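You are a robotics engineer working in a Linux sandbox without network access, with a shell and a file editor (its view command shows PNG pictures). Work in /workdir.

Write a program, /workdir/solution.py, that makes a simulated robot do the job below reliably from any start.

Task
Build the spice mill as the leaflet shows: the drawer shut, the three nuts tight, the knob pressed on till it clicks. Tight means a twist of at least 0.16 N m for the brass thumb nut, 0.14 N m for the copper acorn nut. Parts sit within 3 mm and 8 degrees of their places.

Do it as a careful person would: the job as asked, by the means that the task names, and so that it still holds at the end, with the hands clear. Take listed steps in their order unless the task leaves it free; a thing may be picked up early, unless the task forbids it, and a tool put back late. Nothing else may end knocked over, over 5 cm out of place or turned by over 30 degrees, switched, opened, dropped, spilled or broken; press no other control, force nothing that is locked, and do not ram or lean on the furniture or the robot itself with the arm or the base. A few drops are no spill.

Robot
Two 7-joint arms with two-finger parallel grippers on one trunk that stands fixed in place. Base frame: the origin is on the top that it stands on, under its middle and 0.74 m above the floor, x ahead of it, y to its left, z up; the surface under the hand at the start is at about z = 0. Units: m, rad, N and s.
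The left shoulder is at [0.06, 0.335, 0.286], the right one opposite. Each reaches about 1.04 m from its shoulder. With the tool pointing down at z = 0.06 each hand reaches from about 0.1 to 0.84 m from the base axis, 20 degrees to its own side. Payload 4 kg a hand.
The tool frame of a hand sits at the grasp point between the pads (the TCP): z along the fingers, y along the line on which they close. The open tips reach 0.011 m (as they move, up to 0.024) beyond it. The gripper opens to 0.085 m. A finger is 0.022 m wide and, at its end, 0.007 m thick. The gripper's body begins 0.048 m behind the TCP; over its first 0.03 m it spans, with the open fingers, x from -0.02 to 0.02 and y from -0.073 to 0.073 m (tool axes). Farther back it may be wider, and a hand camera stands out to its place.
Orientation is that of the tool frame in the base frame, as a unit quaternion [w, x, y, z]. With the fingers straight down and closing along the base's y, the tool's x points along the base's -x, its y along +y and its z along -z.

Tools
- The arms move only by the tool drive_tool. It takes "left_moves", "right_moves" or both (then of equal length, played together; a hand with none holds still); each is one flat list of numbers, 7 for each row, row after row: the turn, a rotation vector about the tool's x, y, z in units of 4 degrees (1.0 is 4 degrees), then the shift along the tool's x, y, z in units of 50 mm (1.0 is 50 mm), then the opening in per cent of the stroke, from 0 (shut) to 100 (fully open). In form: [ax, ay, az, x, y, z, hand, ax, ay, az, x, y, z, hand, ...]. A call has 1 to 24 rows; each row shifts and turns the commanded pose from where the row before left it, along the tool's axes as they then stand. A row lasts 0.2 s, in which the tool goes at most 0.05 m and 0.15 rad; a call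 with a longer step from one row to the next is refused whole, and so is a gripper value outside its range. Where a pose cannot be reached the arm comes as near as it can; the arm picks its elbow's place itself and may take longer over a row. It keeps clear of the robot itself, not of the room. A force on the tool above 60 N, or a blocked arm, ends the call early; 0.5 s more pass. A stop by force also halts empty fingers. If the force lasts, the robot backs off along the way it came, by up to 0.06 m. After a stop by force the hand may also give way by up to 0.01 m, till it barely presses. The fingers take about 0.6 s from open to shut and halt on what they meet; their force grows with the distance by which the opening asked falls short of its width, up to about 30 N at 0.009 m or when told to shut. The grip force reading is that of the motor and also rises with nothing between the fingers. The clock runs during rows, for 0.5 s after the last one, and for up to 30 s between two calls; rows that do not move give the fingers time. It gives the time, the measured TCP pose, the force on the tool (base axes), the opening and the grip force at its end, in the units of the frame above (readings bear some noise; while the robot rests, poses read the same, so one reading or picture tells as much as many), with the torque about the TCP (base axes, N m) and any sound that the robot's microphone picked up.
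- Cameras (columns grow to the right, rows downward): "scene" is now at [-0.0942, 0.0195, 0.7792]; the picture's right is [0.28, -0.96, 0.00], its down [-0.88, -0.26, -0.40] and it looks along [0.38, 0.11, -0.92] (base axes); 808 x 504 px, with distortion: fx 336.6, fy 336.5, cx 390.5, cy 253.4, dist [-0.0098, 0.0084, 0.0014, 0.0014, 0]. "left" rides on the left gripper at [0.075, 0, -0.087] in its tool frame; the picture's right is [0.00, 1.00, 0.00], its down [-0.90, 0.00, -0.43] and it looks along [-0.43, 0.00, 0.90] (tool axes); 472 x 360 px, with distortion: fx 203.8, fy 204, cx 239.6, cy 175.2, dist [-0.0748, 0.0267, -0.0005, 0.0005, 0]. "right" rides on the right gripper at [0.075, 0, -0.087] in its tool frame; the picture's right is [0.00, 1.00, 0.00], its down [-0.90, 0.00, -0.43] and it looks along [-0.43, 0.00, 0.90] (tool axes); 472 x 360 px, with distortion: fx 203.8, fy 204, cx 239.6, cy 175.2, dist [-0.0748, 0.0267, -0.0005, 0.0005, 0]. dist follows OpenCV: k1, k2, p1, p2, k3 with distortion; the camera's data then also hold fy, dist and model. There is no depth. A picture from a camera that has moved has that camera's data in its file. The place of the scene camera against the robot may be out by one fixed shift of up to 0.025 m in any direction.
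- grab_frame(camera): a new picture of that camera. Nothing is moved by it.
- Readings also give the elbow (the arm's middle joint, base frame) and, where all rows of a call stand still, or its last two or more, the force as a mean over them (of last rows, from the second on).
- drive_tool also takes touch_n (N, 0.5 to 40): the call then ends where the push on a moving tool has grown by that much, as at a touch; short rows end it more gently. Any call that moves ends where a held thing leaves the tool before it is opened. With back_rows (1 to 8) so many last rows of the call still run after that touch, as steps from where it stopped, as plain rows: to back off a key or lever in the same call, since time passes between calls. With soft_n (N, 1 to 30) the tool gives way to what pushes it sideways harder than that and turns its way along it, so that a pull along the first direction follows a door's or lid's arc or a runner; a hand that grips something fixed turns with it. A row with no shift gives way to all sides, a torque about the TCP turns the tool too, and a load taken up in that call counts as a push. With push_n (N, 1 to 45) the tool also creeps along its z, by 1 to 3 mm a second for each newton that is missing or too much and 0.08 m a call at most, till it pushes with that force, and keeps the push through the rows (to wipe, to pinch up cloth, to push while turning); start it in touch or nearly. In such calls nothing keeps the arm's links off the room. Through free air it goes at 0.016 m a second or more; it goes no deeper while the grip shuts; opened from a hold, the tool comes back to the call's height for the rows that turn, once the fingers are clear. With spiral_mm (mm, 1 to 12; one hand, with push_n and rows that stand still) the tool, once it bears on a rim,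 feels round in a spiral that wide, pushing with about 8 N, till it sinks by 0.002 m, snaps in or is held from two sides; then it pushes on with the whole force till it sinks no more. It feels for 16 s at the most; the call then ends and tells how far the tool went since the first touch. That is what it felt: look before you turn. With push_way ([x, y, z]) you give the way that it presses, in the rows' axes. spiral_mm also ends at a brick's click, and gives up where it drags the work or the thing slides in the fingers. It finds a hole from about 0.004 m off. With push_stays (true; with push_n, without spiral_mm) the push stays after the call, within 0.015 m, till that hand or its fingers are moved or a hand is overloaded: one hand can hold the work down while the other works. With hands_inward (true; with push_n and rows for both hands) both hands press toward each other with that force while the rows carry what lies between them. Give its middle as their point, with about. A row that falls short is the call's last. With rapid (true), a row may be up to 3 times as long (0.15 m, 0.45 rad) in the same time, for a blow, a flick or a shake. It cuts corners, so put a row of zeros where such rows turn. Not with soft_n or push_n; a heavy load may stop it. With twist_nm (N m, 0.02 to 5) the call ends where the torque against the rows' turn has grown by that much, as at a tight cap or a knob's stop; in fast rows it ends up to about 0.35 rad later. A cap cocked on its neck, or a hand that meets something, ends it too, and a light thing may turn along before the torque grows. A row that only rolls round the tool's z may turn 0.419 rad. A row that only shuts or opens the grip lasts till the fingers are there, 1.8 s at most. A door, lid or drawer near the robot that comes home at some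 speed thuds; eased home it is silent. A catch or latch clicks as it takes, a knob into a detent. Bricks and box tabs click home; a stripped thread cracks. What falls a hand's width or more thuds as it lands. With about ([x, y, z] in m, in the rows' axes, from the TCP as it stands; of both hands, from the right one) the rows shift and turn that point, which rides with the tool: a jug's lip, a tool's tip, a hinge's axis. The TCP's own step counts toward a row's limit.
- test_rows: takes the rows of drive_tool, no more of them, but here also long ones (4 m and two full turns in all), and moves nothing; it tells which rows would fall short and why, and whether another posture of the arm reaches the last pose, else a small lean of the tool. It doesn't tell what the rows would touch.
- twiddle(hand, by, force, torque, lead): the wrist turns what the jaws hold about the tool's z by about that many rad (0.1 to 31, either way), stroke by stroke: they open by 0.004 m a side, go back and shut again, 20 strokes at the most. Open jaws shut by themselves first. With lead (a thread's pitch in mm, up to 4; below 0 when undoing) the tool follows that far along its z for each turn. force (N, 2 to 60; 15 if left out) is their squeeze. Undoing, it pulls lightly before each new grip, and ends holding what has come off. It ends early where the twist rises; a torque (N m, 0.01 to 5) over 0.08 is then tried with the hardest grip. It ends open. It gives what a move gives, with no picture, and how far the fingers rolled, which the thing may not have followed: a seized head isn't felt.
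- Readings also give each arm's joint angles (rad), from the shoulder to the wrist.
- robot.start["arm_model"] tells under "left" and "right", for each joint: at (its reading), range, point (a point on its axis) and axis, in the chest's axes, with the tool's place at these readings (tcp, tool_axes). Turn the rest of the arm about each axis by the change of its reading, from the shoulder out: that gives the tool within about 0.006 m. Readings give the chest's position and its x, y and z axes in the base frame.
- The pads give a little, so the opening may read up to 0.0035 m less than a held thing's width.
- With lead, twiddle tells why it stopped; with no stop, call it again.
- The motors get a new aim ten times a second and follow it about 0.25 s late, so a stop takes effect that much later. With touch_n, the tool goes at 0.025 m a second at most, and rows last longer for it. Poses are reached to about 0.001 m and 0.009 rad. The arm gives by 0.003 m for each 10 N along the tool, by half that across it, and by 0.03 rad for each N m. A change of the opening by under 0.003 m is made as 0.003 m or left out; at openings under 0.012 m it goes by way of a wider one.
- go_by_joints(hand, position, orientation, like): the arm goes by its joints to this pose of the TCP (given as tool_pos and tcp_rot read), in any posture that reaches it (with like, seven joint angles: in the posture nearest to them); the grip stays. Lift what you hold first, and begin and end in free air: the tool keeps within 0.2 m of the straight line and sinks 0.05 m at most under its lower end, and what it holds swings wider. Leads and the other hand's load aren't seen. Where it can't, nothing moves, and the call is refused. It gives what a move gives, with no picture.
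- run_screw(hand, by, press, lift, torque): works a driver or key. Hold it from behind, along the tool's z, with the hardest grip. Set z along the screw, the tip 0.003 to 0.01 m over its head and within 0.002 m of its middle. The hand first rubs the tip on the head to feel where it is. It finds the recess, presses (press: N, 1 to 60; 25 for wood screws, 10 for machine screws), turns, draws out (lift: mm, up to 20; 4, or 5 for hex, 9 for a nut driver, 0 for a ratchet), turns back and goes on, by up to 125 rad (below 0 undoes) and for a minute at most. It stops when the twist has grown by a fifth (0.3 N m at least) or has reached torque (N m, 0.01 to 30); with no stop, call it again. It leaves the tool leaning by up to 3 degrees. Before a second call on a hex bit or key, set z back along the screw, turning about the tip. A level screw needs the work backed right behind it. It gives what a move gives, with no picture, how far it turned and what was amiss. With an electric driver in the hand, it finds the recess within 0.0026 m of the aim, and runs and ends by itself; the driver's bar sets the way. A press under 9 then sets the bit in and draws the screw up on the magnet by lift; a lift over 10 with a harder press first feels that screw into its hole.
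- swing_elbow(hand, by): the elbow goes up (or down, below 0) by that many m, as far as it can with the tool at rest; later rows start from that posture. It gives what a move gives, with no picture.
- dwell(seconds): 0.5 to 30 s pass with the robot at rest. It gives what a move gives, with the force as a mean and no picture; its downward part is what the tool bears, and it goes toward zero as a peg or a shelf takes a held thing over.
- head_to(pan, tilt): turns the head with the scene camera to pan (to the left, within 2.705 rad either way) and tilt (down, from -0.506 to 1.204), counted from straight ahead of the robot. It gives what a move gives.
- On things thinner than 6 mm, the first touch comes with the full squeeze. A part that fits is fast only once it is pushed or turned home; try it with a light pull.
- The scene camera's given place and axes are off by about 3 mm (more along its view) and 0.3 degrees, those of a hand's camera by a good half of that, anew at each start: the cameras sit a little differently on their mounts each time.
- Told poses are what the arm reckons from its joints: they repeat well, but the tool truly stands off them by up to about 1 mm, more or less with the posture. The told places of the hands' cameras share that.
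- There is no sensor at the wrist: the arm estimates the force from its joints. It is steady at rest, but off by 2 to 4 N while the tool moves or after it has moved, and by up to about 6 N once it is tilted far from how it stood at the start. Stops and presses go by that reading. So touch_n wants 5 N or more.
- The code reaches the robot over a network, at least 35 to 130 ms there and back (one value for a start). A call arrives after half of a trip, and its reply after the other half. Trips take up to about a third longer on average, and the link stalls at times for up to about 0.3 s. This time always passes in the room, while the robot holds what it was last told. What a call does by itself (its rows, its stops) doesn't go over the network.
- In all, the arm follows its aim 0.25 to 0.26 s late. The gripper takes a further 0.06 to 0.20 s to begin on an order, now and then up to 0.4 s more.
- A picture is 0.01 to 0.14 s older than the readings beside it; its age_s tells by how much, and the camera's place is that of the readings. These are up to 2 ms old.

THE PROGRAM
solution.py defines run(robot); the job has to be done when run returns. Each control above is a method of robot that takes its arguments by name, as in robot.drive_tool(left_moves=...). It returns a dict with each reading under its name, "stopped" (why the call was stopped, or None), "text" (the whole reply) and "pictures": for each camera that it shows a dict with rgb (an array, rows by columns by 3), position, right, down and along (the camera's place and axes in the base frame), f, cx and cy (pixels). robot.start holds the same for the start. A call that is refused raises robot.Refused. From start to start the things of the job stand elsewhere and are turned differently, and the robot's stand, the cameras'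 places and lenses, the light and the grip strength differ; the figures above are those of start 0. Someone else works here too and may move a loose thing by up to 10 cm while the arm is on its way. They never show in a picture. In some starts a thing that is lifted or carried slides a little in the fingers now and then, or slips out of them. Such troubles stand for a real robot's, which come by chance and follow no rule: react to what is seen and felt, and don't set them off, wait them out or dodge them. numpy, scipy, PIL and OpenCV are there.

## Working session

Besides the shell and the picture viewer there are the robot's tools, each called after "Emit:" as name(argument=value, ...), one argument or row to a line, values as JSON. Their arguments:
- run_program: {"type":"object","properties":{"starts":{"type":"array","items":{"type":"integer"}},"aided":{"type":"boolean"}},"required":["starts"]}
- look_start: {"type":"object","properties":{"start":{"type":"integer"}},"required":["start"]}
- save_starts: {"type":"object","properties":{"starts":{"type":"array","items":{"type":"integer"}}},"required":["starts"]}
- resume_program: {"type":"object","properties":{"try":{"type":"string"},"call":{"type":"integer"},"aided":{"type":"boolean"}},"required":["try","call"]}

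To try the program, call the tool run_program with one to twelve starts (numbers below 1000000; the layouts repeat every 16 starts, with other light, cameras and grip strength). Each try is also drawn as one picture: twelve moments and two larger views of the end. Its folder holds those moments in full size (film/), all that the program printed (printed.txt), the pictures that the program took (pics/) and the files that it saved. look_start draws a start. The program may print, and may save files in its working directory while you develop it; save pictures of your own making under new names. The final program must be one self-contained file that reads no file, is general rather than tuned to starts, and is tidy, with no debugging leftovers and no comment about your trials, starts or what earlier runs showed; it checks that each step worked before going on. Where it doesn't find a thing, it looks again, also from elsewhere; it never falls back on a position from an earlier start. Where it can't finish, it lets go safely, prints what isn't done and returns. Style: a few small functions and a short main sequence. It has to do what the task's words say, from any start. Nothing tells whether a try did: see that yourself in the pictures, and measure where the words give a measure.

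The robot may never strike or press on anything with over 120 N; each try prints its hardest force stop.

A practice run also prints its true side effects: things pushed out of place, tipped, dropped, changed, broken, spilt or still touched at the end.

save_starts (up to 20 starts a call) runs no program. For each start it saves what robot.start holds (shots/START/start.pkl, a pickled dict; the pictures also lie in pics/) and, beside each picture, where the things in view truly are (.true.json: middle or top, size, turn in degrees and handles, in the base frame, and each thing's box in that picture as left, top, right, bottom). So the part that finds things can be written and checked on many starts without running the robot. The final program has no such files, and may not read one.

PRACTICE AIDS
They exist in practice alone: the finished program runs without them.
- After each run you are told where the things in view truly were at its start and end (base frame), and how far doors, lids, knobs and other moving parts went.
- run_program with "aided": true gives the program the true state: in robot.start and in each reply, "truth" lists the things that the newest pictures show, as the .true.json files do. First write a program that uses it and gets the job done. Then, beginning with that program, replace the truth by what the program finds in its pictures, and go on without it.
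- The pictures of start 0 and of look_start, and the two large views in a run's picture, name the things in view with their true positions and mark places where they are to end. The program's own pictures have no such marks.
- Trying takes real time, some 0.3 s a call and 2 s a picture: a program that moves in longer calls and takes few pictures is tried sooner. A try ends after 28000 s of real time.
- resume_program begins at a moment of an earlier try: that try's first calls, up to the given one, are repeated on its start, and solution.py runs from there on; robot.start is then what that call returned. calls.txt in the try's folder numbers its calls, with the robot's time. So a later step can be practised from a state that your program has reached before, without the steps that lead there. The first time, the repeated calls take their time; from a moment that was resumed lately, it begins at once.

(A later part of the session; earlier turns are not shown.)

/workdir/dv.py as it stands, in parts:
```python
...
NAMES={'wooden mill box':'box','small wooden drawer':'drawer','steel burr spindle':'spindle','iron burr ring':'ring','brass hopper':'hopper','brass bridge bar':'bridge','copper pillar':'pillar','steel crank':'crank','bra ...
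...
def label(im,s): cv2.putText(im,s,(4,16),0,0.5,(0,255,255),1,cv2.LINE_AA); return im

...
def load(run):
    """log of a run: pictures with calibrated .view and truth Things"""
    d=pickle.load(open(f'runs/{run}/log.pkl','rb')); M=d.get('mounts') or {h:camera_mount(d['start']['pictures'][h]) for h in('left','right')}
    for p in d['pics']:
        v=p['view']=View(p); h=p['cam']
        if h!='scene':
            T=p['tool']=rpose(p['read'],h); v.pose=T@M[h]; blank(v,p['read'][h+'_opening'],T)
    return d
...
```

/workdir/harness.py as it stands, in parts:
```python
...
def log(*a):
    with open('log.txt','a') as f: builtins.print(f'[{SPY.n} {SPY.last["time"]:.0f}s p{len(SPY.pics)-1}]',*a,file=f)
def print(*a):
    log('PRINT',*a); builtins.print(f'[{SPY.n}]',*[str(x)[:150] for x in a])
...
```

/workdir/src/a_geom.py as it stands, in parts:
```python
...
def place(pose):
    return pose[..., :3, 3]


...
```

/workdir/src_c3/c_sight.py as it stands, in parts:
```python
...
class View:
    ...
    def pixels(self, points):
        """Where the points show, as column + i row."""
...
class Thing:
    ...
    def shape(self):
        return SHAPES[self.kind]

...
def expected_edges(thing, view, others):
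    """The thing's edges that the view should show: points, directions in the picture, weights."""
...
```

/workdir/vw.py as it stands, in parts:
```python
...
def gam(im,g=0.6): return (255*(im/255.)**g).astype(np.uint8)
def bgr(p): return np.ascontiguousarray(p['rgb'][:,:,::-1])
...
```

```bash
cd /workdir; cut -c1-170 runs/025_start5/log.txt | head -215
```

```text
[40 76s p7]    survey leaflet 0.48 moved [8.9 9.2 0. ] 0.1 
[40 76s p7]   survey 14
[40 76s p7] STEP box stood ready
[45 104s p8]    find_front box front 0.00 moved [0. 0. 0.] 0.0 
[50 112s p9]    find_front box front 0.00 moved [0. 0. 0.] 0.0 
[62 135s p10]    pick box 0.48 moved [-0.2  0.7  0. ] 0.1 err [-0.  -0.5 -0.7] yaw -0.4
[66 138s p11]    pick box 0.45 moved [ 0.1 -0.2  0. ] 0.0 err [ 0.1 -0.6 -0.7] yaw -0.4
[71 144s p11]   pick box right cost 0.0 tilt 0 w 0.0331 [0.4296 0.0611 0.1017]
[75 148s p12]    carry box 0.23 moved [-0.4  0.3 -0.3] 1.0 err [-0.3 -2.1 -1. ] yaw -0.1 tilt 1.0/0
[80 152s p12]   lower left -0.1 tilt 1
[84 156s p13]    put_down box 0.40 moved [0.8 1.6 0. ] 0.3 err [-0.2 -0.4 -0.5] yaw 0.3
[84 156s p13]   put_down [0.42 0.06 0.  ]
[84 156s p13] STEP drawer in
[95 174s p14]    pick drawer 0.38 moved [0.6 0.6 0. ] 0.2 err [ 0.6 -0.2 -0.2] yaw -0.2
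[99 178s p15]    pick drawer 0.16 moved [ 0. -0.  0.] 0.0 err [-47.4 -35.2  -0.2] yaw 2.7
[105 184s p15] PRINT drawer in: the fingers did not close on the drawer
[143 243s p23]    survey leaflet 0.49 moved [-0.  -0.6  0. ] 0.0 
[143 243s p23]   survey 14
[148 265s p24]    pick drawer 0.42 moved [0.2 0.4 0. ] 0.1 err [ 0.4  0.2 -0.1] yaw 0.4
[152 269s p25]    pick drawer 0.39 moved [0.3 0.  0. ] 0.1 err [ 0.7  0.2 -0.1] yaw 0.2
[156 275s p25]   pick drawer left cost 2.0 tilt 15 w 0.0559 [0.4857 0.4313 0.0518]
[160 280s p26]    carry drawer 0.33 moved [ 0.7  2.4 -0. ] 1.2 err [-0.2 -1.9 -0.2] yaw 0.5 tilt 1.3/1
[160 280s p26]    see_mill box 0.35 moved [0.2 0.4 0.3] 0.0 err [-0.  -0.2 -0.2] yaw 0.9
[171 299s p27]    see_mill box 0.39 moved [-0.1 -0.2 -0.2] 0.1 err [-0.8 -0.4 -0.7] yaw -0.0
[171 299s p27]    check_seated drawer 0.15 moved [ -1.2   0.9 -11.4] 0.0 err [ -2.9  -4.3 -11.1] yaw 1.0 tilt 0.0/5
[171 299s p27] STEP drawer shut
[181 318s p28]    see_mill box 0.43 moved [0.1 0.2 0.4] 0.0 err [-0.7  0.4 -0.1] yaw -0.5
[181 318s p28]    shut_drawer drawer 0.32 moved [2.1 8.1 0. ] 0.0 err [0.9 3.7 0.9] yaw 0.5 tilt 0.0/5
[190 335s p29]    see_mill box 0.48 moved [-0.  -0.1 -0.2] 0.1 err [-1.1  0.  -0.7] yaw -0.5
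[190 335s p29]    shut_drawer drawer 0.33 moved [ 0.1  0.4 -0. ] 0.0 err [-0.5  0.9 -0.7] yaw -0.5
[190 335s p29] STEP spindle in
[195 344s p30]    pick spindle 0.36 moved [ 1.9 -0.3  0. ] 1.0 err [ 1.5 -2.2 -1.4] tilt 97.8/97
[199 347s p31]    pick spindle 0.36 moved [-0.1  0.1  0. ] 0.1 err [ 1.4 -2.1 -1.4] tilt 97.8/97
[203 351s p31]   pick spindle right cost 18.1 tilt 8 w 0.0299 [ 0.4518 -0.2279  0.0517]
[208 359s p32]    carry spindle 0.22 moved [-0.  -0.3 -2.1] 2.6 err [ 0.8 -3.2 -2.5] tilt 99.7/96
[213 364s p32]   lower left -1.2 tilt 4
[217 367s p33]    put_down spindle 0.39 moved [-0.9  1.   0. ] 1.4 err [-0.2 -0.9  0.3] tilt 97.0/97
[217 367s p33]   put_down [0.4152 0.1994 0.0171]
[228 389s p34]    pick spindle 0.26 moved [ 0.4 -0.6  0. ] 0.2 err [ 0.2 -1.5  0.3] tilt 97.0/97
[232 392s p35]    pick spindle 0.25 moved [ 1.5 -0.3  0. ] 2.0 err [ 1.7 -1.8  0.3] tilt 97.0/97
[237 397s p35]   pick spindle left cost 7.5 tilt 37 w 0.0099 [0.4265 0.2576 0.0469]
[242 409s p36]    carry spindle 0.27 moved [-0.4 -1.   0. ] 0.2 err [-0.4 -1.9 -1.9]
[242 409s p36]    see_mill box 0.45 moved [-0.1 -0.1  0.3] 0.0 err [-1.  -0.6 -0.2] yaw -0.8
[247 415s p36]   lower left -1.3 tilt 60
[251 420s p37]    see_mill box 0.46 moved [-0.   0.1 -0.5] 0.0 err [-0.4 -0.4 -1. ] yaw -0.2
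[251 420s p37]    check_seated spindle 0.19 moved [-0.8  0.1  0.5] 0.0 err [-0.2 -0.3 -0. ]
[251 420s p37] STEP burr ring in
[263 447s p38]    pick ring 0.32 moved [-0.5  0.5  0. ] 0.0 err [-0.3 -1.  -0.5]
[267 450s p39]    pick ring 0.35 moved [-0.1  0.1  0. ] 0.0 err [-0.4 -0.9 -0.5]
[273 457s p39]   pick ring right cost 5.2 tilt 30 w 0.0499 [0.5199 0.2944 0.0566]
[275 460s p39]    drive_tool right {} [0.4906, 0.2274, 0.1255] [-0.5, -0.4, 0.1] 0.0 stopped in row 7 (right hand): the held thing left the tool; the commanded pose is no
[275 460s p39] PRINT burr ring in: the ring slipped out of the fingers
[319 530s p47]    survey leaflet 0.54 moved [1. 0. 0.] 0.1 
[319 530s p47]   survey 14
[330 565s p48]    pick ring 0.32 moved [ 0.7 -0.3  0. ] 0.0 err [ 0.1 -0.7 -0.4]
[334 568s p49]    pick ring 0.35 moved [-0.1  0.   0. ] 0.0 err [-0.  -0.6 -0.4]
[339 574s p49]   pick ring right cost 5.0 tilt 30 w 0.0483 [0.4789 0.2263 0.0564]
[341 576s p49]    drive_tool right {} [0.4828, 0.159, 0.1291] [-2.0, -0.3, -0.3] 0.0 stopped in row 9 (right hand): the held thing left the tool; the commanded pose is no
[341 576s p49] PRINT burr ring in: the ring slipped out of the fingers
[385 647s p57]    survey leaflet 0.54 moved [-0.3  0.4  0. ] 0.1 
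[385 647s p57]   survey 14
[391 670s p58]    pick ring 0.32 moved [0.6 0.8 0. ] 0.0 err [ 0.1 -0.1 -0.1]
[395 673s p59]    pick ring 0.31 moved [-0.5  0.1  0. ] 0.0 err [-0.5 -0.  -0.1]
[402 680s p59]   pick ring left cost 6.6 tilt 30 w 0.0492 [0.4678 0.2448 0.0572]
[406 684s p60]    carry ring 0.30 moved [-0.8  0.5 -0.3] 0.0 err [-1.8  0.5 -0.7] tilt 0.2/1
[406 684s p60]    see_mill box 0.37 moved [ 0. -0. -0.] 0.0 err [-0.7 -0.4 -0.5] yaw -0.3
[411 695s p60]    drive_tool left {'touch_n': 6} [0.4242, 0.0588, 0.0983] [0.9, 0.8, -0.6] 0.0492 stopped in row 12 (left hand): the force on the tool changed by as much 
[411 695s p60]   lower left -0.5 tilt 30
[415 698s p61]    see_mill box 0.32 moved [ 0.  -0.   0.1] 0.0 err [-0.5 -1.2 -0.4] yaw -0.5
[415 698s p61]    check_seated ring 0.34 moved [ 1.  -1.2  0.5] 0.0 err [ 0.5 -1.4  0.6]
[415 698s p61] STEP hopper on
[426 722s p62]    pick hopper 0.46 moved [-0.8 -0.3  0. ] 0.0 err [-0.6 -0.7 -0.6]
[430 726s p63]    pick hopper 0.47 moved [-0.1 -0.1  0. ] 0.0 err [-0.7 -0.8 -0.6]
[436 733s p63]   pick hopper right cost 2.3 tilt 15 w 0.0708 [0.3052 0.2701 0.0649]
[440 738s p64]    carry hopper 0.42 moved [-0.1  0.1  0.3] 0.0 err [-1.1 -0.1 -0.1]
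[440 738s p64]    see_mill box 0.35 moved [0.  0.1 0.2] 0.0 err [-0.1 -0.4 -0.3] yaw -0.7
[444 746s p64]   lower left -0.2 tilt 15
[448 750s p65]    see_mill box 0.40 moved [ 0.  -0.   0.4] 0.1 err [-0.1 -0.3 -0.1] yaw -0.4
[448 750s p65]    check_seated hopper 0.46 moved [-0.7 -0.2  0.6] 0.0 err [0.2 0.5 0.5]
[448 750s p65] STEP first pillar on
[453 757s p66]    pick pillar 0.34 moved [-0.4 -0.6  0. ] 0.0 err [-0.1 -0.5 -0. ]
[457 760s p67]    pick pillar 0.33 moved [0.3 0.8 0. ] 0.0 err [ 0.2  0.3 -0. ]
[461 765s p67]   pick pillar right cost 3.0 tilt 0 w 0.0156 [0.2022 0.1626 0.0613]
[463 769s p67]    drift right [0.456, 0.733, -0.831, 1.44, 0.557, 1.215, 1.538]
[465 770s p68]    carry pillar 0.26 moved [ 0.1 -0.2  0.3] 0.0 err [-0.4  0.1 -0.7]
[465 770s p68]    see_mill box 0.39 moved [ 0.1 -0.  -0.1] 0.0 err [-0.7 -0.8 -0.6] yaw -0.4
[469 777s p68]   lower left -0.0 tilt 0
[473 781s p69]    see_mill box 0.37 moved [ 0.2 -0.1 -0.6] 0.0 err [ 0.1 -1.  -1.1] yaw -0.4
[473 781s p69]    check_seated pillar 0.29 moved [-0.8 -0.2  2.1] 0.0 err [-0.1  0.2  2.1]
[473 781s p69] STEP second pillar on
[479 790s p70]    pick pillar 0.36 moved [-0.2  0.3  0. ] 0.0 err [0.1 0.5 0.2]
[483 793s p71]    pick pillar 0.36 moved [-0.2 -0.4  0. ] 0.0 err [-0.1  0.1  0.2]
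[488 799s p71]   pick pillar right cost 3.0 tilt 15 w 0.0168 [0.3034 0.1543 0.0658]
[492 806s p72]    carry pillar 0.24 moved [-0.2  0.5  0.1] 0.0 err [0.1 0.4 0.1]
[492 806s p72]    see_mill box 0.38 moved [-0.1 -0.  -0.5] 0.0 err [-0.9 -0.3 -1. ] yaw -0.4
[497 814s p72]    drive_tool right {'touch_n': 6} [0.4702, 0.0484, 0.1176] [0.2, -0.1, 1.5] 0.0168 stopped in row 22 (right hand): the force on the tool changed by as muc
[497 814s p72]   lower left 0.2 tilt 15
[501 818s p73]    see_mill box 0.38 moved [ 0.1 -0.   0.3] 0.0 err [-0.2 -0.5 -0.2] yaw -0.4
[501 818s p73]    check_seated pillar 0.28 moved [-0.1  0.   2.2] 0.0 err [1.2 0.  3. ]
[501 818s p73] STEP bridge on
[513 843s p74]    pick bridge 0.30 moved [ 0.4 -0.1  0. ] 0.2 err [ 0.2 -0.1  0. ] yaw -0.3
[517 846s p75]    pick bridge 0.30 moved [ 0.1 -0.2  0. ] 0.1 err [ 0.3 -0.3  0. ] yaw -0.3
[522 852s p75]   pick bridge left cost 2.5 tilt 15 w 0.0205 [ 0.3491 -0.0978  0.059 ]
[526 858s p76]    carry bridge 0.36 moved [ 0.6 -0.1  0.3] 0.7 err [ 0.  -0.9  0.6] yaw 0.5 tilt 0.3/1
[526 858s p76]    see_mill box 0.29 moved [ 0.  -0.   0.2] 0.0 err [-2.1 -1.  -0.3] yaw -0.6
[529 864s p76]   lower left -0.1 tilt 15
[533 869s p77]    see_mill box 0.32 moved [0.1 0.  0.2] 0.0 err [-0.1 -0.8 -0.3] yaw 0.3
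[533 869s p77]    check_seated bridge 0.31 moved [-0.1  0.   0.9] 0.0 err [0.9 0.3 1.1] yaw 180.3
[533 869s p77] STEP first thumb nut tight
[538 875s p78]    pick thumb nut 0.31 moved [-0.5 -0.2  0. ] 0.0 err [-0.4 -0.7 -0.2]
[542 878s p79]    pick thumb nut 0.34 moved [-0.   0.5  0. ] 0.0 err [-0.5 -0.2 -0.2]
[549 886s p79]   pick thumb nut left cost 2.0 tilt 0 w 0.0228 [0.2871 0.0824 0.0505]
[553 890s p80]    carry thumb nut 0.21 moved [ 0.2  0.4 -0.1] 0.0 err [-1.   0.8  0.2]
[553 890s p80]    see_mill box 0.35 moved [-0.  -0.   0.3] 0.0 err [-0.6 -1.  -0.2] yaw 0.4
[558 895s p80]   lower left -0.6 tilt 0
[565 911s p80]    drive_tool right {'touch_n': 6} [0.4662, 0.0049, 0.098] [0.5, -0.5, 0.1] 0.0 stopped in row 7 (right hand): the force on the tool changed by as much as 
[566 913s p80]    drive_tool right {'push_n': 14} [0.4662, 0.0049, 0.0979] [-2.7, -3.5, 13.8] 0.0 None  
[567 975s p80]    twiddle left {} [0.3705, 0.0737, 0.1535] [0.0, 2.0, -0.9] 0.0345 None 16.406 
[567 975s p80]    drift left [-0.106, 0.852, -1.358, 1.874, 0.913, 1.204, 3.058]
[568 1045s p80]    twiddle left {} [0.3711, 0.0736, 0.151] [0.6, 1.1, -0.4] 0.0345 None 15.708 
[569 1081s p80]    twiddle left {} [0.371, 0.0739, 0.1499] [1.8, 0.7, -0.2] 0.034 the twist at the wrist rose to the torque asked for 4.224 
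[578 1096s p81]    see_mill box 0.35 moved [ 0.   0.  -0.1] 0.0 err [-0.3 -0.4 -0.6] yaw -0.2
[578 1096s p81]    check_seated thumb nut 0.30 moved [ 0.2 -0.8  1.5] 0.0 err [-0.5 -1.   2. ]
[578 1096s p81] STEP second thumb nut tight
[590 1123s p82]    pick thumb nut 0.43 moved [ 0.2 -1.1  0. ] 0.0 err [-0.7 -0.4 -0.2]
[594 1126s p83]    pick thumb nut 0.46 moved [-0.2  0.   0. ] 0.0 err [-0.8 -0.4 -0.2]
[598 1130s p83]   pick thumb nut right cost 2.3 tilt 0 w 0.0228 [0.1686 0.1041 0.0503]
[602 1137s p84]    carry thumb nut 0.14 moved [-0.8  0.3 -0.3] 0.0 err [-0.9 -0.6 -0.3] tilt 0.1/1
[602 1137s p84]    see_mill box 0.34 moved [-0.2 -0.1 -0.6] 0.0 err [-0.6 -0.1 -1.1] yaw 0.0
[607 1141s p84]   lower left -0.1 tilt 0
[614 1157s p84]    drive_tool left {'touch_n': 6} [0.3797, 0.1295, 0.0975] [-0.2, 1.9, 0.7] 0.0 stopped in row 6 (left hand): the force on the tool changed by as much as 
[615 1158s p84]    drive_tool left {'push_n': 14} [0.3797, 0.1293, 0.0974] [-2.1, 4.9, 13.4] 0.0 None  
[616 1220s p84]    twiddle right {} [0.4683, 0.0499, 0.1537] [-0.8, -0.9, -0.6] 0.0345 None 15.882 
[617 1290s p84]    twiddle right {} [0.4678, 0.0506, 0.153] [-0.4, 0.0, -0.5] 0.034 None 15.708 
[618 1327s p84]    twiddle right {} [0.4682, 0.0491, 0.1529] [-0.2, -0.2, -0.8] 0.034 the twist at the wrist rose to the torque asked for 4.712 
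[627 1341s p85]    see_mill box 0.36 moved [ 0.2 -0.   0.3] 0.0 err [ 0.5 -0.6 -0.2] yaw -0.3
[627 1341s p85]    check_seated thumb nut 0.40 moved [-0.3  0.1  0.2] 0.0 err [-0.3  0.2  0.9]
[627 1341s p85] STEP crank on
[639 1368s p86]    pick crank 0.33 moved [ 0.9 -1.   0. ] 0.4 err [ 0.1 -0.1 -0.1] yaw -0.1
[643 1371s p87]    pick crank 0.34 moved [0.1 0.2 0. ] 0.4 err [ 0.2  0.1 -0.1] yaw 0.3
[648 1376s p87]   pick crank left cost 0.7 tilt 0 w 0.0179 [ 0.2299 -0.1211  0.0469]
[652 1382s p88]    carry crank 0.37 moved [0.5 0.  0. ] 0.2 err [1.  0.5 0. ] yaw -0.2
[652 1382s p88]    see_mill box 0.35 moved [-0.  -0.   0.3] 0.1 err [ 0.3 -1.  -0.2] yaw 0.3
[657 1387s p88]   lower left -0.3 tilt 1
[658 1392s p88]    drive_tool left {'push_n': 4} [0.4197, 0.0608, 0.1767] [1.2, 2.8, 2.4] 0.0179 None  
[659 1397s p88]    drive_tool left {'push_n': 4} [0.42, 0.0607, 0.169] [0.0, 2.6, 5.1] 0.0179 None  
[664 1405s p89]    see_mill box 0.37 moved [ 0.1  0.1 -0.4] 0.0 err [ 0.  -0.7 -0.9] yaw -0.1
[664 1405s p89]    check_seated crank 0.13 moved [0.3 0.1 2.5] 0.0 err [ 2.1 -1.6  5.6] yaw -5.1 tilt 0.0/6
[665 1405s p90]    see_crank crank 0.18 moved [-2.8  0.8  0. ] 4.6 err [-1.  -0.8  3.1] yaw -0.5 tilt 0.0/6
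[665 1405s p90]    see_crank crank 0.19 moved [ 0. -0.  0.] 0.0 err [-1.  -0.8  3.1] yaw -0.5 tilt 0.0/6
[665 1405s p90] STEP acorn nut tight
[670 1413s p91]    pick acorn nut 0.30 moved [ 0.4 -0.7  0. ] 0.0 err [-0.7 -0.2  0.2]
[674 1416s p92]    pick acorn nut 0.30 moved [0.3 0.4 0. ] 0.0 err [-0.4  0.2  0.2]
[678 1420s p92]   pick acorn nut left cost 8.2 tilt 0 w 0.0205 [ 0.2473 -0.2675  0.0479]
[682 1426s p93]    carry acorn nut 0.21 moved [-0.5  0.3 -0.2] 0.0 err [-1.1 -0.4 -0.2]
[686 1430s p93]   lower left -0.3 tilt 0
[690 1434s p94]    put_down acorn nut 0.30 moved [ 0.3 -0.8  0. ] 1.0 err [-0.7  0.1  0. ]
[690 1434s p94]   put_down [0.2589 0.0309 0.    ]
[702 1459s p95]    pick acorn nut 0.33 moved [-0.2 -0.1  0. ] 0.0 err [-0.9 -0.   0. ]
[706 1462s p96]    pick acorn nut 0.37 moved [-0.2 -0.   0. ] 0.0 err [-1.1 -0.1  0. ]
[712 1469s p96]   pick acorn nut right cost 3.2 tilt 0 w 0.0205 [0.2587 0.0298 0.0476]
[716 1474s p97]    carry acorn nut 0.24 moved [-0.  -0.  -0.2] 0.0 err [-0.2  0.  -0.3]
[716 1474s p97]    see_mill box 0.35 moved [0.  0.2 0.5] 0.1 err [-0.  -0.7  0. ] yaw 0.3
[721 1479s p97]   lower left -0.6 tilt 0
[728 1554s p97]    twiddle right {} [0.4196, 0.0612, 0.1834] [-0.1, -0.6, 0.1] 0.0313 None 15.882 
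[729 1625s p97]    twiddle right {} [0.419, 0.0613, 0.1828] [-0.7, -0.2, -0.4] 0.0315 None 15.882 
[730 1681s p97]    twiddle right {} [0.4188, 0.0616, 0.1852] [-0.7, 0.1, -0.8] 0.0313 the twist at the wrist rose to the torque asked for 5.149 
[739 1695s p98]    see_mill box 0.39 moved [-0.  -0.   0.1] 0.1 err [-0.3 -1.  -0.4] yaw -0.3
[739 1695s p98]    check_seated acorn nut 0.21 moved [-0.2  0.3  2.2] 0.0 err [-0.5 -0.7  2.3]
[739 1695s p98] STEP crank turned along the box
[744 1706s p99]    see_mill box 0.33 moved [ 0.1 -0.   0.1] 0.0 err [-0.7 -0.2 -0.4] yaw 0.2
[744 1706s p99]    see_crank crank 0.41 moved [ 2.1 -0.6  0. ] 3.5 err [-0.8  0.1  0.6] yaw 0.3
[744 1706s p99]    see_crank crank 0.40 moved [-0.1  0.   0. ] 0.1 err [-0.8  0.1  0.6] yaw 0.4
[755 1725s p100]    see_mill box 0.32 moved [-0.1  0.   0. ] 0.0 err [-0.9 -0.8 -0.5] yaw 0.3
[755 1725s p100]    see_crank crank 0.34 moved [0.2 0.9 0. ] 1.4 err [ 0.3 -0.4  0.5] yaw -0.1 tilt 0.0/1
[755 1725s p100]    see_crank crank 0.34 moved [0. 0. 0.] 0.0 err [ 0.3 -0.4  0.5] yaw -0.1 tilt 0.0/1
[755 1725s p100] STEP knob pressed on
[760 1733s p101]    pick knob 0.54 moved [-2.1  0.4  0. ] 0.0 err [-2.4 -0.2 -0.7]
[764 1736s p102]    pick knob 0.51 moved [ 0.2 -0.1  0. ] 0.0 err [-2.3 -0.3 -0.7]
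[769 1741s p102]   pick knob right cost 0.3 tilt 0 w 0.0276 [ 0.5701 -0.1715  0.0529]
[773 1748s p103]    carry knob 0.38 moved [-0.8 -2.   0.2] 0.0 err [-1.  -4.3 -2.7]
[773 1748s p103]    see_mill box 0.35 moved [0.  0.1 0.3] 0.0 err [-0.7 -0.8 -0.2] yaw -0.3
[773 1748s p103]    see_crank crank 0.30 moved [-0.1 -0.4  0. ] 0.7 err [ 0.5 -0.5  0.8] yaw 0.0 tilt 0.0/1
[773 1748s p103]    see_crank crank 0.30 moved [-0. -0.  0.] 0.0 err [ 0.5 -0.5  0.8] yaw 0.0 tilt 0.0/1
[776 1752s p103]    drive_tool right {'touch_n': 6} [0.3508, 0.0819, 0.1951] [-1.1, -0.1, -0.2] 0.0276 stopped in row 8 (right hand): the force on the tool changed by as 
[776 1752s p103]   lower left 6.3 tilt 0
[777 1769s p103]    drive_tool right {'push_n': 8, 'spiral_mm': 5} [0.3539, 0.0787, 0.1911] [-2.7, 0.6, 6.5] 0.0276 None  [0.0033, -0.003, -0.0037]
[779 1772s p103]    drive_tool right {'push_n': 16} [0.3553, 0.078, 0.1706] [-1.4, -1.0, 15.1] 0.0276 None  
[780 1773s p103]    heard: thud
[785 1781s p103]    drive_tool right {'push_n': 22} [0.3539, 0.0806, 0.1746] [-3.5, -2.4, 18.8] 0.0 None  
[786 1783s p103]    drive_tool right {'push_n': 30} [0.3541, 0.0825, 0.1743] [-5.2, -3.6, 30.2] 0.0 None  
[787 1786s p103]    drive_tool right {'push_n': 38} [0.3543, 0.0834, 0.174] [-6.5, -3.5, 38.1] 0.0 None  
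[788 1788s p103]    drive_tool right {'push_n': 45} [0.3547, 0.0846, 0.1739] [-7.4, -4.1, 44.7] 0.0 None  
[792 1792s p104]    see_mill box 0.35 moved [-0.1  0.1  0.5] 0.1 err [-0.5 -0.1  0. ] yaw -0.1
[792 1792s p104]    check_seated knob -0.01 moved [-0.1 -0.3  5.9] 0.0 err [ -51.2 -209.9  157.5]
[792 1792s p104] PRINT knob pressed on: the knob is not on its seat
[835 1860s p112]    survey leaflet 0.52 moved [5.8 2.8 0. ] 1.3 
[835 1860s p112]   survey 14
[841 1874s p113]    pick knob 0.46 moved [-1.   0.5  0. ] 0.0 err [-1.2 -0.2  0.2]
[845 1877s p114]    pick knob 0.45 moved [ 0.3 -0.   0. ] 0.0 err [-1.  -0.2  0.2]
[850 1882s p114]   pick knob left cost 0.4 tilt 0 w 0.0281 [0.3996 0.2893 0.0535]
[854 1888s p115]    carry knob 0.40 moved [-0.3  0.4  0.5] 0.0 err [-0.5  0.2 -0. ]
[854 1888s p115]    see_mill box 0.37 moved [-0.1 -0.   0.3] 0.0 err [ 0.1 -1.1 -0.2] yaw 0.2
[854 1888s p115]    see_crank crank 0.22 moved [-1.1 -7.6  0. ] 12.3 err [ 1.1 -0.7  0.8] yaw -0.2 tilt 0.0/1
[854 1888s p115]    see_crank crank 0.24 moved [0.  0.1 0. ] 0.1 err [ 1.1 -0.6  0.8] yaw -0.4 tilt 0.0/1
[859 1894s p115]    drive_tool left {'touch_n': 6} [0.3482, 0.0624, 0.196] [0.4, 1.8, -1.5] 0.0281 stopped in row 7 (left hand): the force on the tool changed by as much 
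[859 1894s p115]   lower left 8.1 tilt 0
[860 1897s p115]    drive_tool left {'push_n': 8, 'spiral_mm': 5} [0.3473, 0.0625, 0.1831] [1.8, 1.3, 0.4] 0.0281 stopped in row 2 (left hand): it sank and bears again, o
[860 1897s p115]    heard: snap
[862 1900s p115]    drive_tool left {'push_n': 16} [0.3457, 0.061, 0.1813] [-3.5, 0.9, 15.5] 0.0281 None  
[868 1909s p115]    drive_tool left {'push_n': 22} [0.3481, 0.0605, 0.2054] [-2.0, 2.7, 21.0] 0.0 None  
[869 1911s p115]    drive_tool left {'push_n': 30} [0.3477, 0.0595, 0.2055] [-3.3, 2.8, 29.0] 0.0 None  
[870 1913s p115]    drive_tool left {'push_n': 38} [0.3481, 0.0586, 0.2052] [-4.9, 2.8, 36.8] 0.0 None  
[871 1915s p115]    drive_tool left {'push_n': 45} [0.3479, 0.0573, 0.2051] [-6.4, 3.0, 44.7] 0.0 None  
[875 1920s p116]    see_mill box 0.39 moved [0.  0.  0.2] 0.0 err [-0.7 -1.4 -0.3] yaw -0.0
```

View /workdir/runs/025_start5/film.png

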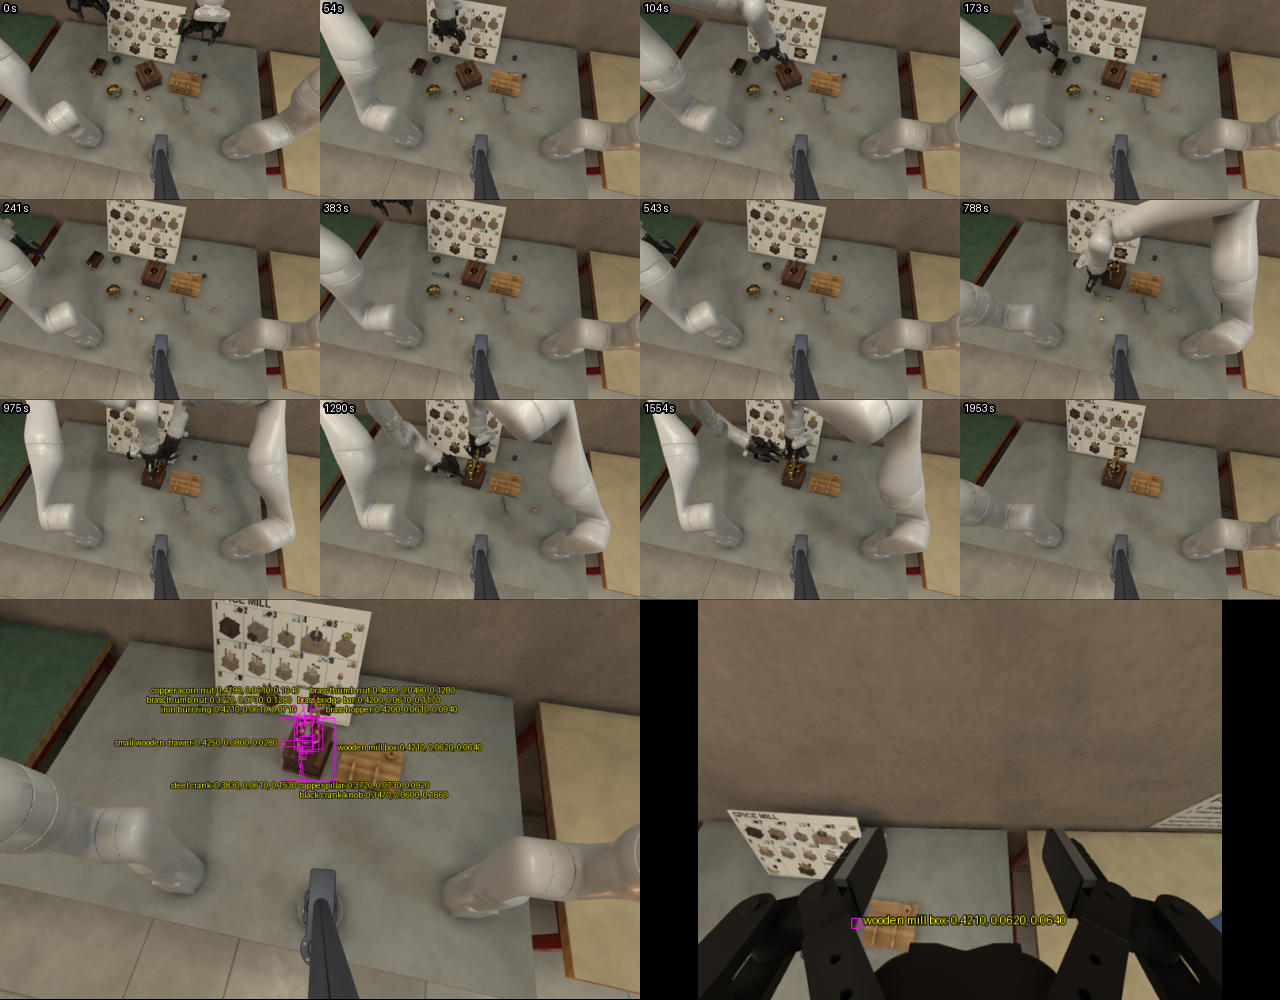

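```bash
cd /workdir && cat > sp.py <<'E'
"""sp.py run:pic[:kind] ... -> v/sp.png ; draws believed things (green) ; kind crops round it"""
from dv import *
from functools import lru_cache
L=lru_cache(3)(load); ims=[]
for a in sys.argv[2:]:
    r,i,*k=a.split(':'); d=L(f'{sys.argv[1]}_start{r}'); p=d['pics'][int(i)]; v=p['view']
    if k:
        T=[t for t in map(tthing,[x for x in p['truth'] or [] if NAMES.get(x['name'],'').startswith(k[0])])] or [Thing(a,b) for a,b,c in p['things'] if a.startswith(k[0])]
        t=min(T,key=lambda t:norm(t.middle-place(p['tool']))); c=v.pixels(t.middle); f=190/max(30,1.6*t.shape.radius/norm(t.middle-place(v.pose))*204)
        im=cv2.warpAffine(gam(bgr(p),0.7),np.float32([[f,0,190-f*c.real],[0,f,190-f*c.imag]]),(380,380),flags=cv2.INTER_CUBIC)
        if len(k)>1:
            for q in (v.pixels(expected_edges(t,v,())[0])-c)*f+190*(1+1j): cv2.circle(im,(int(q.real*8),int(q.imag*8)),6,(0,255,0),-1,cv2.LINE_AA,3)
    else: im=cv2.resize(gam(bgr(p),0.7),(498,380))
    ims.append(label(im,a))
rows=[[]]
for im in ims:
    if sum(x.shape[1] for x in rows[-1])+im.shape[1]>1520: rows.append([])
    rows[-1].append(im)
rows=[np.hstack(r) for r in rows]; W=max(r.shape[1] for r in rows)
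cv2.imwrite('v/sp.png',np.vstack([np.pad(r,((0,0),(0,W-r.shape[1]),(0,0))) for r in rows]))
E
python sp.py 025 5:8 5:9 5:27 5:101:knob:d 5:102:knob:d 5:103:knob:d 5:103:crank:d; grep -h find_front runs/025*/log.txt | cut -c1-60 | paste - - 
```

```text
[112 249s p23]    find_front box front 0.00 moved [0. 0. 0.]	[116 256s p24]    find_front box front 0.00 moved [0. 0. 0.]
[43 89s p8]    find_front box front 0.00 moved [0. 0. 0.] 0.	[47 95s p9]    find_front box front 0.00 moved [0. 0. 0.] 0.
[46 108s p8]    find_front box front 0.00 moved [0. 0. 0.] 0	[50 114s p9]    find_front box front 0.00 moved [0. 0. 0.] 0
[42 94s p8]    find_front box front 0.00 moved [0. 0. 0.] 0.	[46 100s p9]    find_front box front 0.00 moved [0. 0. 0.] 0
[49 107s p8]    find_front box front 0.00 moved [0. 0. 0.] 0	[54 116s p9]    find_front box front 0.00 moved [0. 0. 0.] 0
[109 249s p21]    find_front box front 0.00 moved [0. 0. 0.]	[113 256s p22]    find_front box front 0.00 moved [0. 0. 0.]
[235 498s p46]    find_front box front 0.00 moved [0. 0. 0.]	[244 515s p47]    find_front box front 0.00 moved [0. 0. 0.]
[45 102s p8]    find_front box front 0.00 moved [0. 0. 0.] 0	[50 111s p9]    find_front box front 0.00 moved [0. 0. 0.] 0
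[44 97s p8]    find_front box front 0.00 moved [0. 0. 0.] 0.	[48 103s p9]    find_front box front 0.00 moved [0. 0. 0.] 0
[45 106s p8]    find_front box front 0.00 moved [0. 0. 0.] 0	[50 117s p9]    find_front box front 0.00 moved [0. 0. 0.] 0
[146 275s p24]    find_front box front 0.00 moved [0. 0. 0.]	[151 287s p25]    find_front box front 0.00 moved [0. 0. 0.]
[277 478s p44]    find_front box front 0.00 moved [0. 0. 0.]	[281 484s p45]    find_front box front 0.00 moved [0. 0. 0.]
[45 104s p8]    find_front box front 0.00 moved [0. 0. 0.] 0	[50 112s p9]    find_front box front 0.00 moved [0. 0. 0.] 0
[50 122s p8]    find_front box front 0.00 moved [0. 0. 0.] 0	[44 96s p8]    find_front box front 0.00 moved [0. 0. 0.] 0.
[48 102s p9]    find_front box front 0.00 moved [0. 0. 0.] 0	
```

View /workdir/v/sp.png

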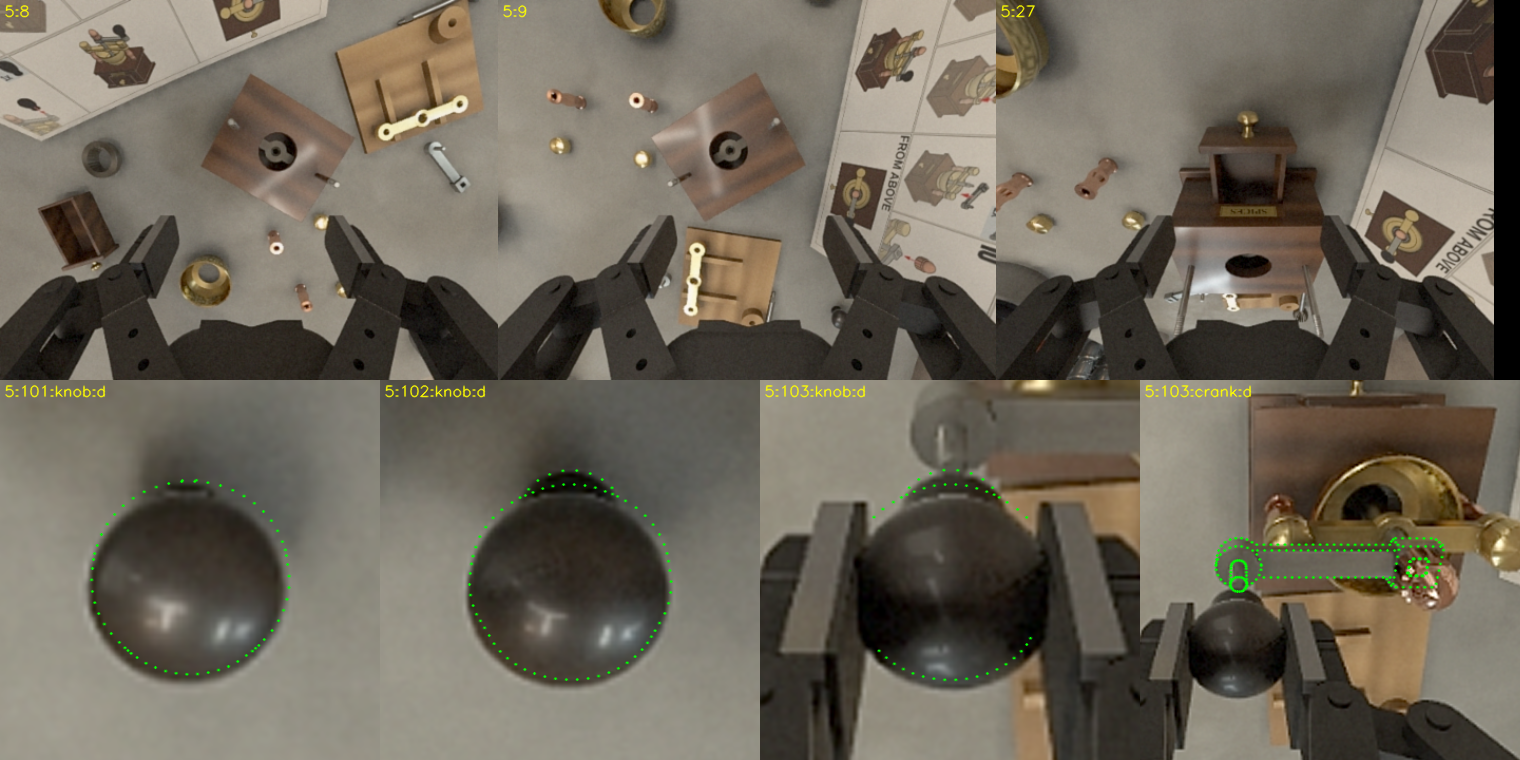

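```bash
cd /workdir && cat > why.sh <<'E'
#!/bin/sh
# why.sh run pattern lines
for f in $(ls -v /workdir/runs/$1*/log.txt); do grep -B${3:-3} "PRINT.*$2" $f | sed "s/^/$(echo $f | sed 's/.*start\([0-9]*\).*/\1/') /; s/  */ /g; s/stopped in row//; s/the force on the tool changed.*/touch/" | cut -c1-175; done
E
chmod +x why.sh; ./why.sh 025 "did not close" 2; python - <<'E'
import re
for s,n in ((0,160),(8,96),(11,66)):
    print([l[:330] for l in open(f'/workdir/runs/025_start{s}/calls.txt')][n-1:n+1])
E
```

```text
0 [153 314s p29] pick drawer 0.38 moved [-0. -0.6 0. ] 0.0 err [ 0.7 0.1 -0.6] yaw -0.0
0 [157 317s p30] pick drawer 0.18 moved [-0.1 -0.1 0. ] 0.2 err [-59.4 40.1 -0.6] yaw 1.8
0 [160 322s p30] PRINT drawer in: the fingers did not close on the drawer
1 [211 348s p38] pick drawer 0.25 moved [-1.3 -0.2 0. ] 0.3 err [ 1. 0.5 -3.9] yaw 0.9 tilt 0.0/5
1 [215 352s p39] pick drawer 0.24 moved [-1.6 -0.9 0. ] 2.1 err [-0.6 -0.3 -3.9] yaw -1.3 tilt 0.0/5
1 [220 358s p39] PRINT drawer in: the fingers did not close on the drawer
4 [350 575s p54] pick drawer 0.45 moved [1.3 0.6 0. ] 0.0 err [ 0.6 0.2 -0.4] yaw 0.3
4 [354 578s p55] pick drawer 0.42 moved [0. 0.1 0. ] 0.0 err [ 0.6 0.3 -0.4] yaw 0.3
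4 [358 584s p55] PRINT drawer in: the fingers did not close on the drawer
4 --
4 [410 685s p64] pick drawer 0.45 moved [1.1 0.1 0. ] 0.2 err [ 1.1 0.4 -0.3] yaw 0.2
4 [414 689s p65] pick drawer 0.41 moved [-0. 0.3 0. ] 0.0 err [ 1.1 0.7 -0.3] yaw 0.2
4 [417 694s p65] PRINT drawer in: the fingers did not close on the drawer
4 --
4 [896 1684s p131] pick thumb nut 0.24 moved [-2.7 -2.3 0. ] 0.0 err [-3.1 -2.5 -2.8] tilt 0.0/62
4 [900 1687s p132] pick thumb nut 0.24 moved [-0.2 -0.5 0. ] 0.0 err [-3.2 -3. -2.8] tilt 0.0/62
4 [904 1692s p132] PRINT second thumb nut tight: the fingers did not close on the thumb nut
4 --
4 [956 1784s p141] pick thumb nut 0.30 moved [0.1 0.8 0. ] 0.0 err [ 0.3 0.9 -3. ] tilt 0.0/62
4 [960 1788s p142] pick thumb nut 0.27 moved [-2.3 -2.5 0. ] 0.0 err [-2. -1.7 -3. ] tilt 0.0/62
4 [967 1795s p142] PRINT second thumb nut tight: the fingers did not close on the thumb nut
4 --
4 [1019 1885s p151] pick thumb nut 0.27 moved [-2.4 -2.2 0. ] 0.0 err [-1.8 -2. -2.9] tilt 0.0/62
4 [1023 1889s p152] pick thumb nut 0.27 moved [-0.4 -0.4 0. ] 0.0 err [-2.2 -2.4 -2.9] tilt 0.0/62
4 [1026 1892s p152] PRINT second thumb nut tight: the fingers did not close on the thumb nut
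5 [95 174s p14] pick drawer 0.38 moved [0.6 0.6 0. ] 0.2 err [ 0.6 -0.2 -0.2] yaw -0.2
5 [99 178s p15] pick drawer 0.16 moved [ 0. -0. 0.] 0.0 err [-47.4 -35.2 -0.2] yaw 2.7
5 [105 184s p15] PRINT drawer in: the fingers did not close on the drawer
8 [89 179s p13] pick drawer 0.47 moved [-0.2 0.1 0. ] 0.4 err [-1.1 -0.9 -0.3] yaw -0.2
8 [93 182s p14] pick drawer 0.43 moved [ 0. -0. 0.] 0.0 err [-1.1 -0.9 -0.3] yaw -0.3
8 [96 187s p14] PRINT drawer in: the fingers did not close on the drawer
8 --
8 [140 274s p23] pick drawer 0.46 moved [-0.6 -0. 0. ] 0.6 err [-1.1 -1. -0.6] yaw -0.2
8 [144 277s p24] pick drawer 0.44 moved [0.2 0. 0. ] 0.0 err [-0.9 -1. -0.6] yaw -0.3
8 [147 282s p24] PRINT drawer in: the fingers did not close on the drawer
8 --
8 [191 368s p33] pick drawer 0.46 moved [-0.3 -0. 0. ] 0.5 err [-1. -0.3 -0.6] yaw -0.1
8 [195 371s p34] pick drawer 0.43 moved [0. 0.4 0. ] 0.0 err [-1. 0.1 -0.6] yaw -0.2
8 [202 380s p34] PRINT drawer in: the fingers did not close on the drawer
11 [57 122s p10] pick drawer 0.49 moved [-0.3 -1.9 0. ] 0.3 err [-0.8 -1.8 -0.5] yaw -0.8
11 [61 125s p11] pick drawer 0.23 moved [0. 0. 0.] 0.0 err [-76.8 63.2 -0.5] yaw -0.8
11 [66 132s p11] PRINT drawer in: the fingers did not close on the drawer
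13 [129 226s p18] pick drawer 0.47 moved [-0.2 0.7 0. ] 0.1 err [ 1.2 -0. -0.5] yaw -0.5
13 [133 228s p19] pick drawer 0.21 moved [-0. 0.1 0. ] 0.0 err [53.2 50.1 -0.5] yaw -1.5
13 [137 234s p19] PRINT drawer in: the fingers did not close on the drawer
13 --
13 [328 622s p55] pick drawer 0.27 moved [1.5 0.1 0. ] 0.9 err [ 1.4 1.8 -3.5] yaw 0.7 tilt 0.0/5
13 [332 625s p56] pick drawer 0.27 moved [ 0.3 -0.4 0. ] 0.2 err [ 1.7 1.4 -3.5] yaw 0.9 tilt 0.0/5
13 [335 630s p56] PRINT drawer in: the fingers did not close on the drawer
['160 322.0 s drive_tool\n', '161 323.0 s drive_tool\n']
['96 187.2 s drive_tool\n', '97 188.2 s drive_tool\n']
['66 131.6 s drive_tool\n', '67 132.6 s drive_tool\n']
```

```bash
cd /workdir && ./why.sh 025 "slipped" 2
```

```text
2 [206 340s p29] pick ring right cost 6.9 tilt 30 w 0.0485 [0.2011 0.2635 0.0569]
2 [207 341s p29] drive_tool right {} [0.2014, 0.2639, 0.081] [0.1, -1.6, 0.9] 0.03  1 (right hand): the held thing left the tool; the commanded pose is now the measured 
2 [207 341s p29] PRINT burr ring in: the ring slipped out of the fingers
2 --
2 [289 485s p43] pick hopper 0.39 moved [ 0.5 -0.7 0. ] 0.0 err [-0.6 -0.7 -0.8]
2 [294 491s p43] drive_tool left {} [0.2212, 0.4413, 0.061] [-0.9, -0.4, -1.4] 0.0548  3 (left hand): the held thing left the tool; the commanded pose is now the measured o 
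2 [294 491s p43] PRINT hopper on: the hopper slipped out of the fingers
2 --
2 [461 747s p69] pick thumb nut right cost 1.7 tilt 0 w 0.0227 [ 0.2723 -0.0048 0.0505]
2 [463 749s p69] drive_tool right {} [0.2771, -0.0033, 0.0816] [0.1, 0.9, -0.8] 0.0  1 (right hand): the held thing left the tool; the commanded pose is now the measured 
2 [463 749s p69] PRINT first thumb nut tight: the thumb nut slipped out of the fingers
4 [93 176s p15] pick acorn nut 0.34 moved [-0. -0. 0.] 0.0 err [-0.8 -0.8 -0.4]
4 [100 184s p15] drive_tool right {} [0.3832, 0.0238, 0.0478] [-0.6, -0.3, -0.1] 0.0  3 (right hand): the held thing left the tool; the commanded pose is now the measured 
4 [100 184s p15] PRINT box stood ready: the acorn nut slipped out of the fingers
4 --
4 [229 384s p35] pick box right cost 0.1 tilt 0 w 0.0333 [0.2062 0.0163 0.1024]
4 [231 387s p35] drive_tool right {} [0.2797, 0.0073, 0.1018] [-1.5, -0.9, -0.3] 0.0  7 (right hand): the held thing left the tool; the commanded pose is now the measured 
4 [231 387s p35] PRINT box stood ready: the box slipped out of the fingers
4 --
4 [796 1346s p118] pick thumb nut 0.39 moved [ 0. -0.6 0. ] 0.0 err [-1.1 -1.8 -0.5]
4 [800 1351s p118] drive_tool right {} [0.3006, 0.1621, 0.0497] [0.5, -0.3, -0.1] 0.0  3 (right hand): the held thing left the tool; the commanded pose is now the measured 
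4 [800 1351s p118] PRINT first thumb nut tight: the thumb nut slipped out of the fingers
5 [273 457s p39] pick ring right cost 5.2 tilt 30 w 0.0499 [0.5199 0.2944 0.0566]
5 [275 460s p39] drive_tool right {} [0.4906, 0.2274, 0.1255] [-0.5, -0.4, 0.1] 0.0  7 (right hand): the held thing left the tool; the commanded pose is now the measured 
5 [275 460s p39] PRINT burr ring in: the ring slipped out of the fingers
5 --
5 [339 574s p49] pick ring right cost 5.0 tilt 30 w 0.0483 [0.4789 0.2263 0.0564]
5 [341 576s p49] drive_tool right {} [0.4828, 0.159, 0.1291] [-2.0, -0.3, -0.3] 0.0  9 (right hand): the held thing left the tool; the commanded pose is now the measured 
5 [341 576s p49] PRINT burr ring in: the ring slipped out of the fingers
9 [217 388s p34] pick spindle 0.31 moved [0.1 0.3 0. ] 0.5 err [ 0.4 1.3 -2.3] tilt 95.7/97
9 [225 396s p34] drive_tool right {} [0.2708, 0.1544, 0.0452] [-0.3, 0.2, -1.1] 0.0  3 (right hand): the held thing left the tool; the commanded pose is now the measured 
9 [225 396s p34] PRINT spindle in: the spindle slipped out of the fingers
9 --
9 [611 1327s p85] drive_tool right {} [0.4075, 0.0123, 0.2091] [-1.5, 1.4, -0.7] 0.0  4 (right hand): the held thing left the tool; the commanded pose is now the measured 
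9 [611 1327s p85] heard: thud
9 [611 1327s p85] PRINT acorn nut tight: the acorn nut slipped out of the fingers
15 [132 286s p24] pick crank left cost 0.3 tilt 0 w 0.018 [0.4205 0.0617 0.0474]
15 [134 288s p24] drive_tool left {} [0.4635, 0.0906, 0.047] [-0.7, 1.3, 0.9] 0.0  4 (left hand): the held thing left the tool; the commanded pose is now the measured o 
15 [134 288s p24] PRINT box stood ready: the crank slipped out of the fingers
```

```bash
cd /workdir && python - <<'E'
from dv import *
for r,k in ((4,'thumb nut'),(2,'thumb nut'),(9,'acorn nut'),(5,'knob'),(2,'ring'),(2,'hopper'),(5,'ring'),(15,'crank'),(4,'acorn nut')):
    d=pickle.load(open(f'runs/025_start{r}/log.pkl','rb')); seen={}
    for i,p in enumerate(d['pics']):
        for t in p['truth'] or []:
            if NAMES.get(t['name'])==k: seen.setdefault((tuple(np.round(t['centre'],2)),t['tilt']),[t['centre'][2],t['size']]).append(i)
    print(r,k,[(v[0],a[1],v[2]) for a,v in seen.items() if v[0]<.03],list(seen.values())[0][1])
E
python sp.py 025 4:131:thumb 4:132:thumb 4:142:thumb 4:152:thumb 4:118:thumb:d 5:81:thumb:d 4:55:drawer:d 8:14:drawer:d
```

```text
4 thumb nut [(0.008, 0, 0), (0.008, 0, 0), (0.028, 1, 32), (0.008, 0, 33), (0.027, 0, 48), (0.01, 62, 119), (0.01, 62, 143)] [0.023, 0.023, 0.015]
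2 thumb nut [(0.008, 0, 0), (0.008, 0, 0), (0.01, 62, 70), (0.018, 62, 81)] [0.023, 0.023, 0.015]
9 acorn nut [(0.012, 0, 0), (0.012, 0, 83), (0.009, 106, 86)] [0.021, 0.021, 0.024]
5 knob [(0.016, 0, 0), (0.016, 0, 104)] [0.029, 0.029, 0.031]
2 ring [(0.011, 0, 0), (0.011, 0, 30)] [0.048, 0.048, 0.022]
2 hopper [(0.019, 0, 0)] [0.071, 0.071, 0.037]
5 ring [(0.011, 0, 0), (0.011, 0, 40), (0.011, 0, 50)] [0.048, 0.048, 0.022]
15 crank [(0.012, 0, 0), (0.012, 0, 25), (0.012, 0, 51)] [0.09, 0.018, 0.024]
4 acorn nut [(0.012, 0, 0), (0.012, 0, 29)] [0.021, 0.021, 0.024]
```

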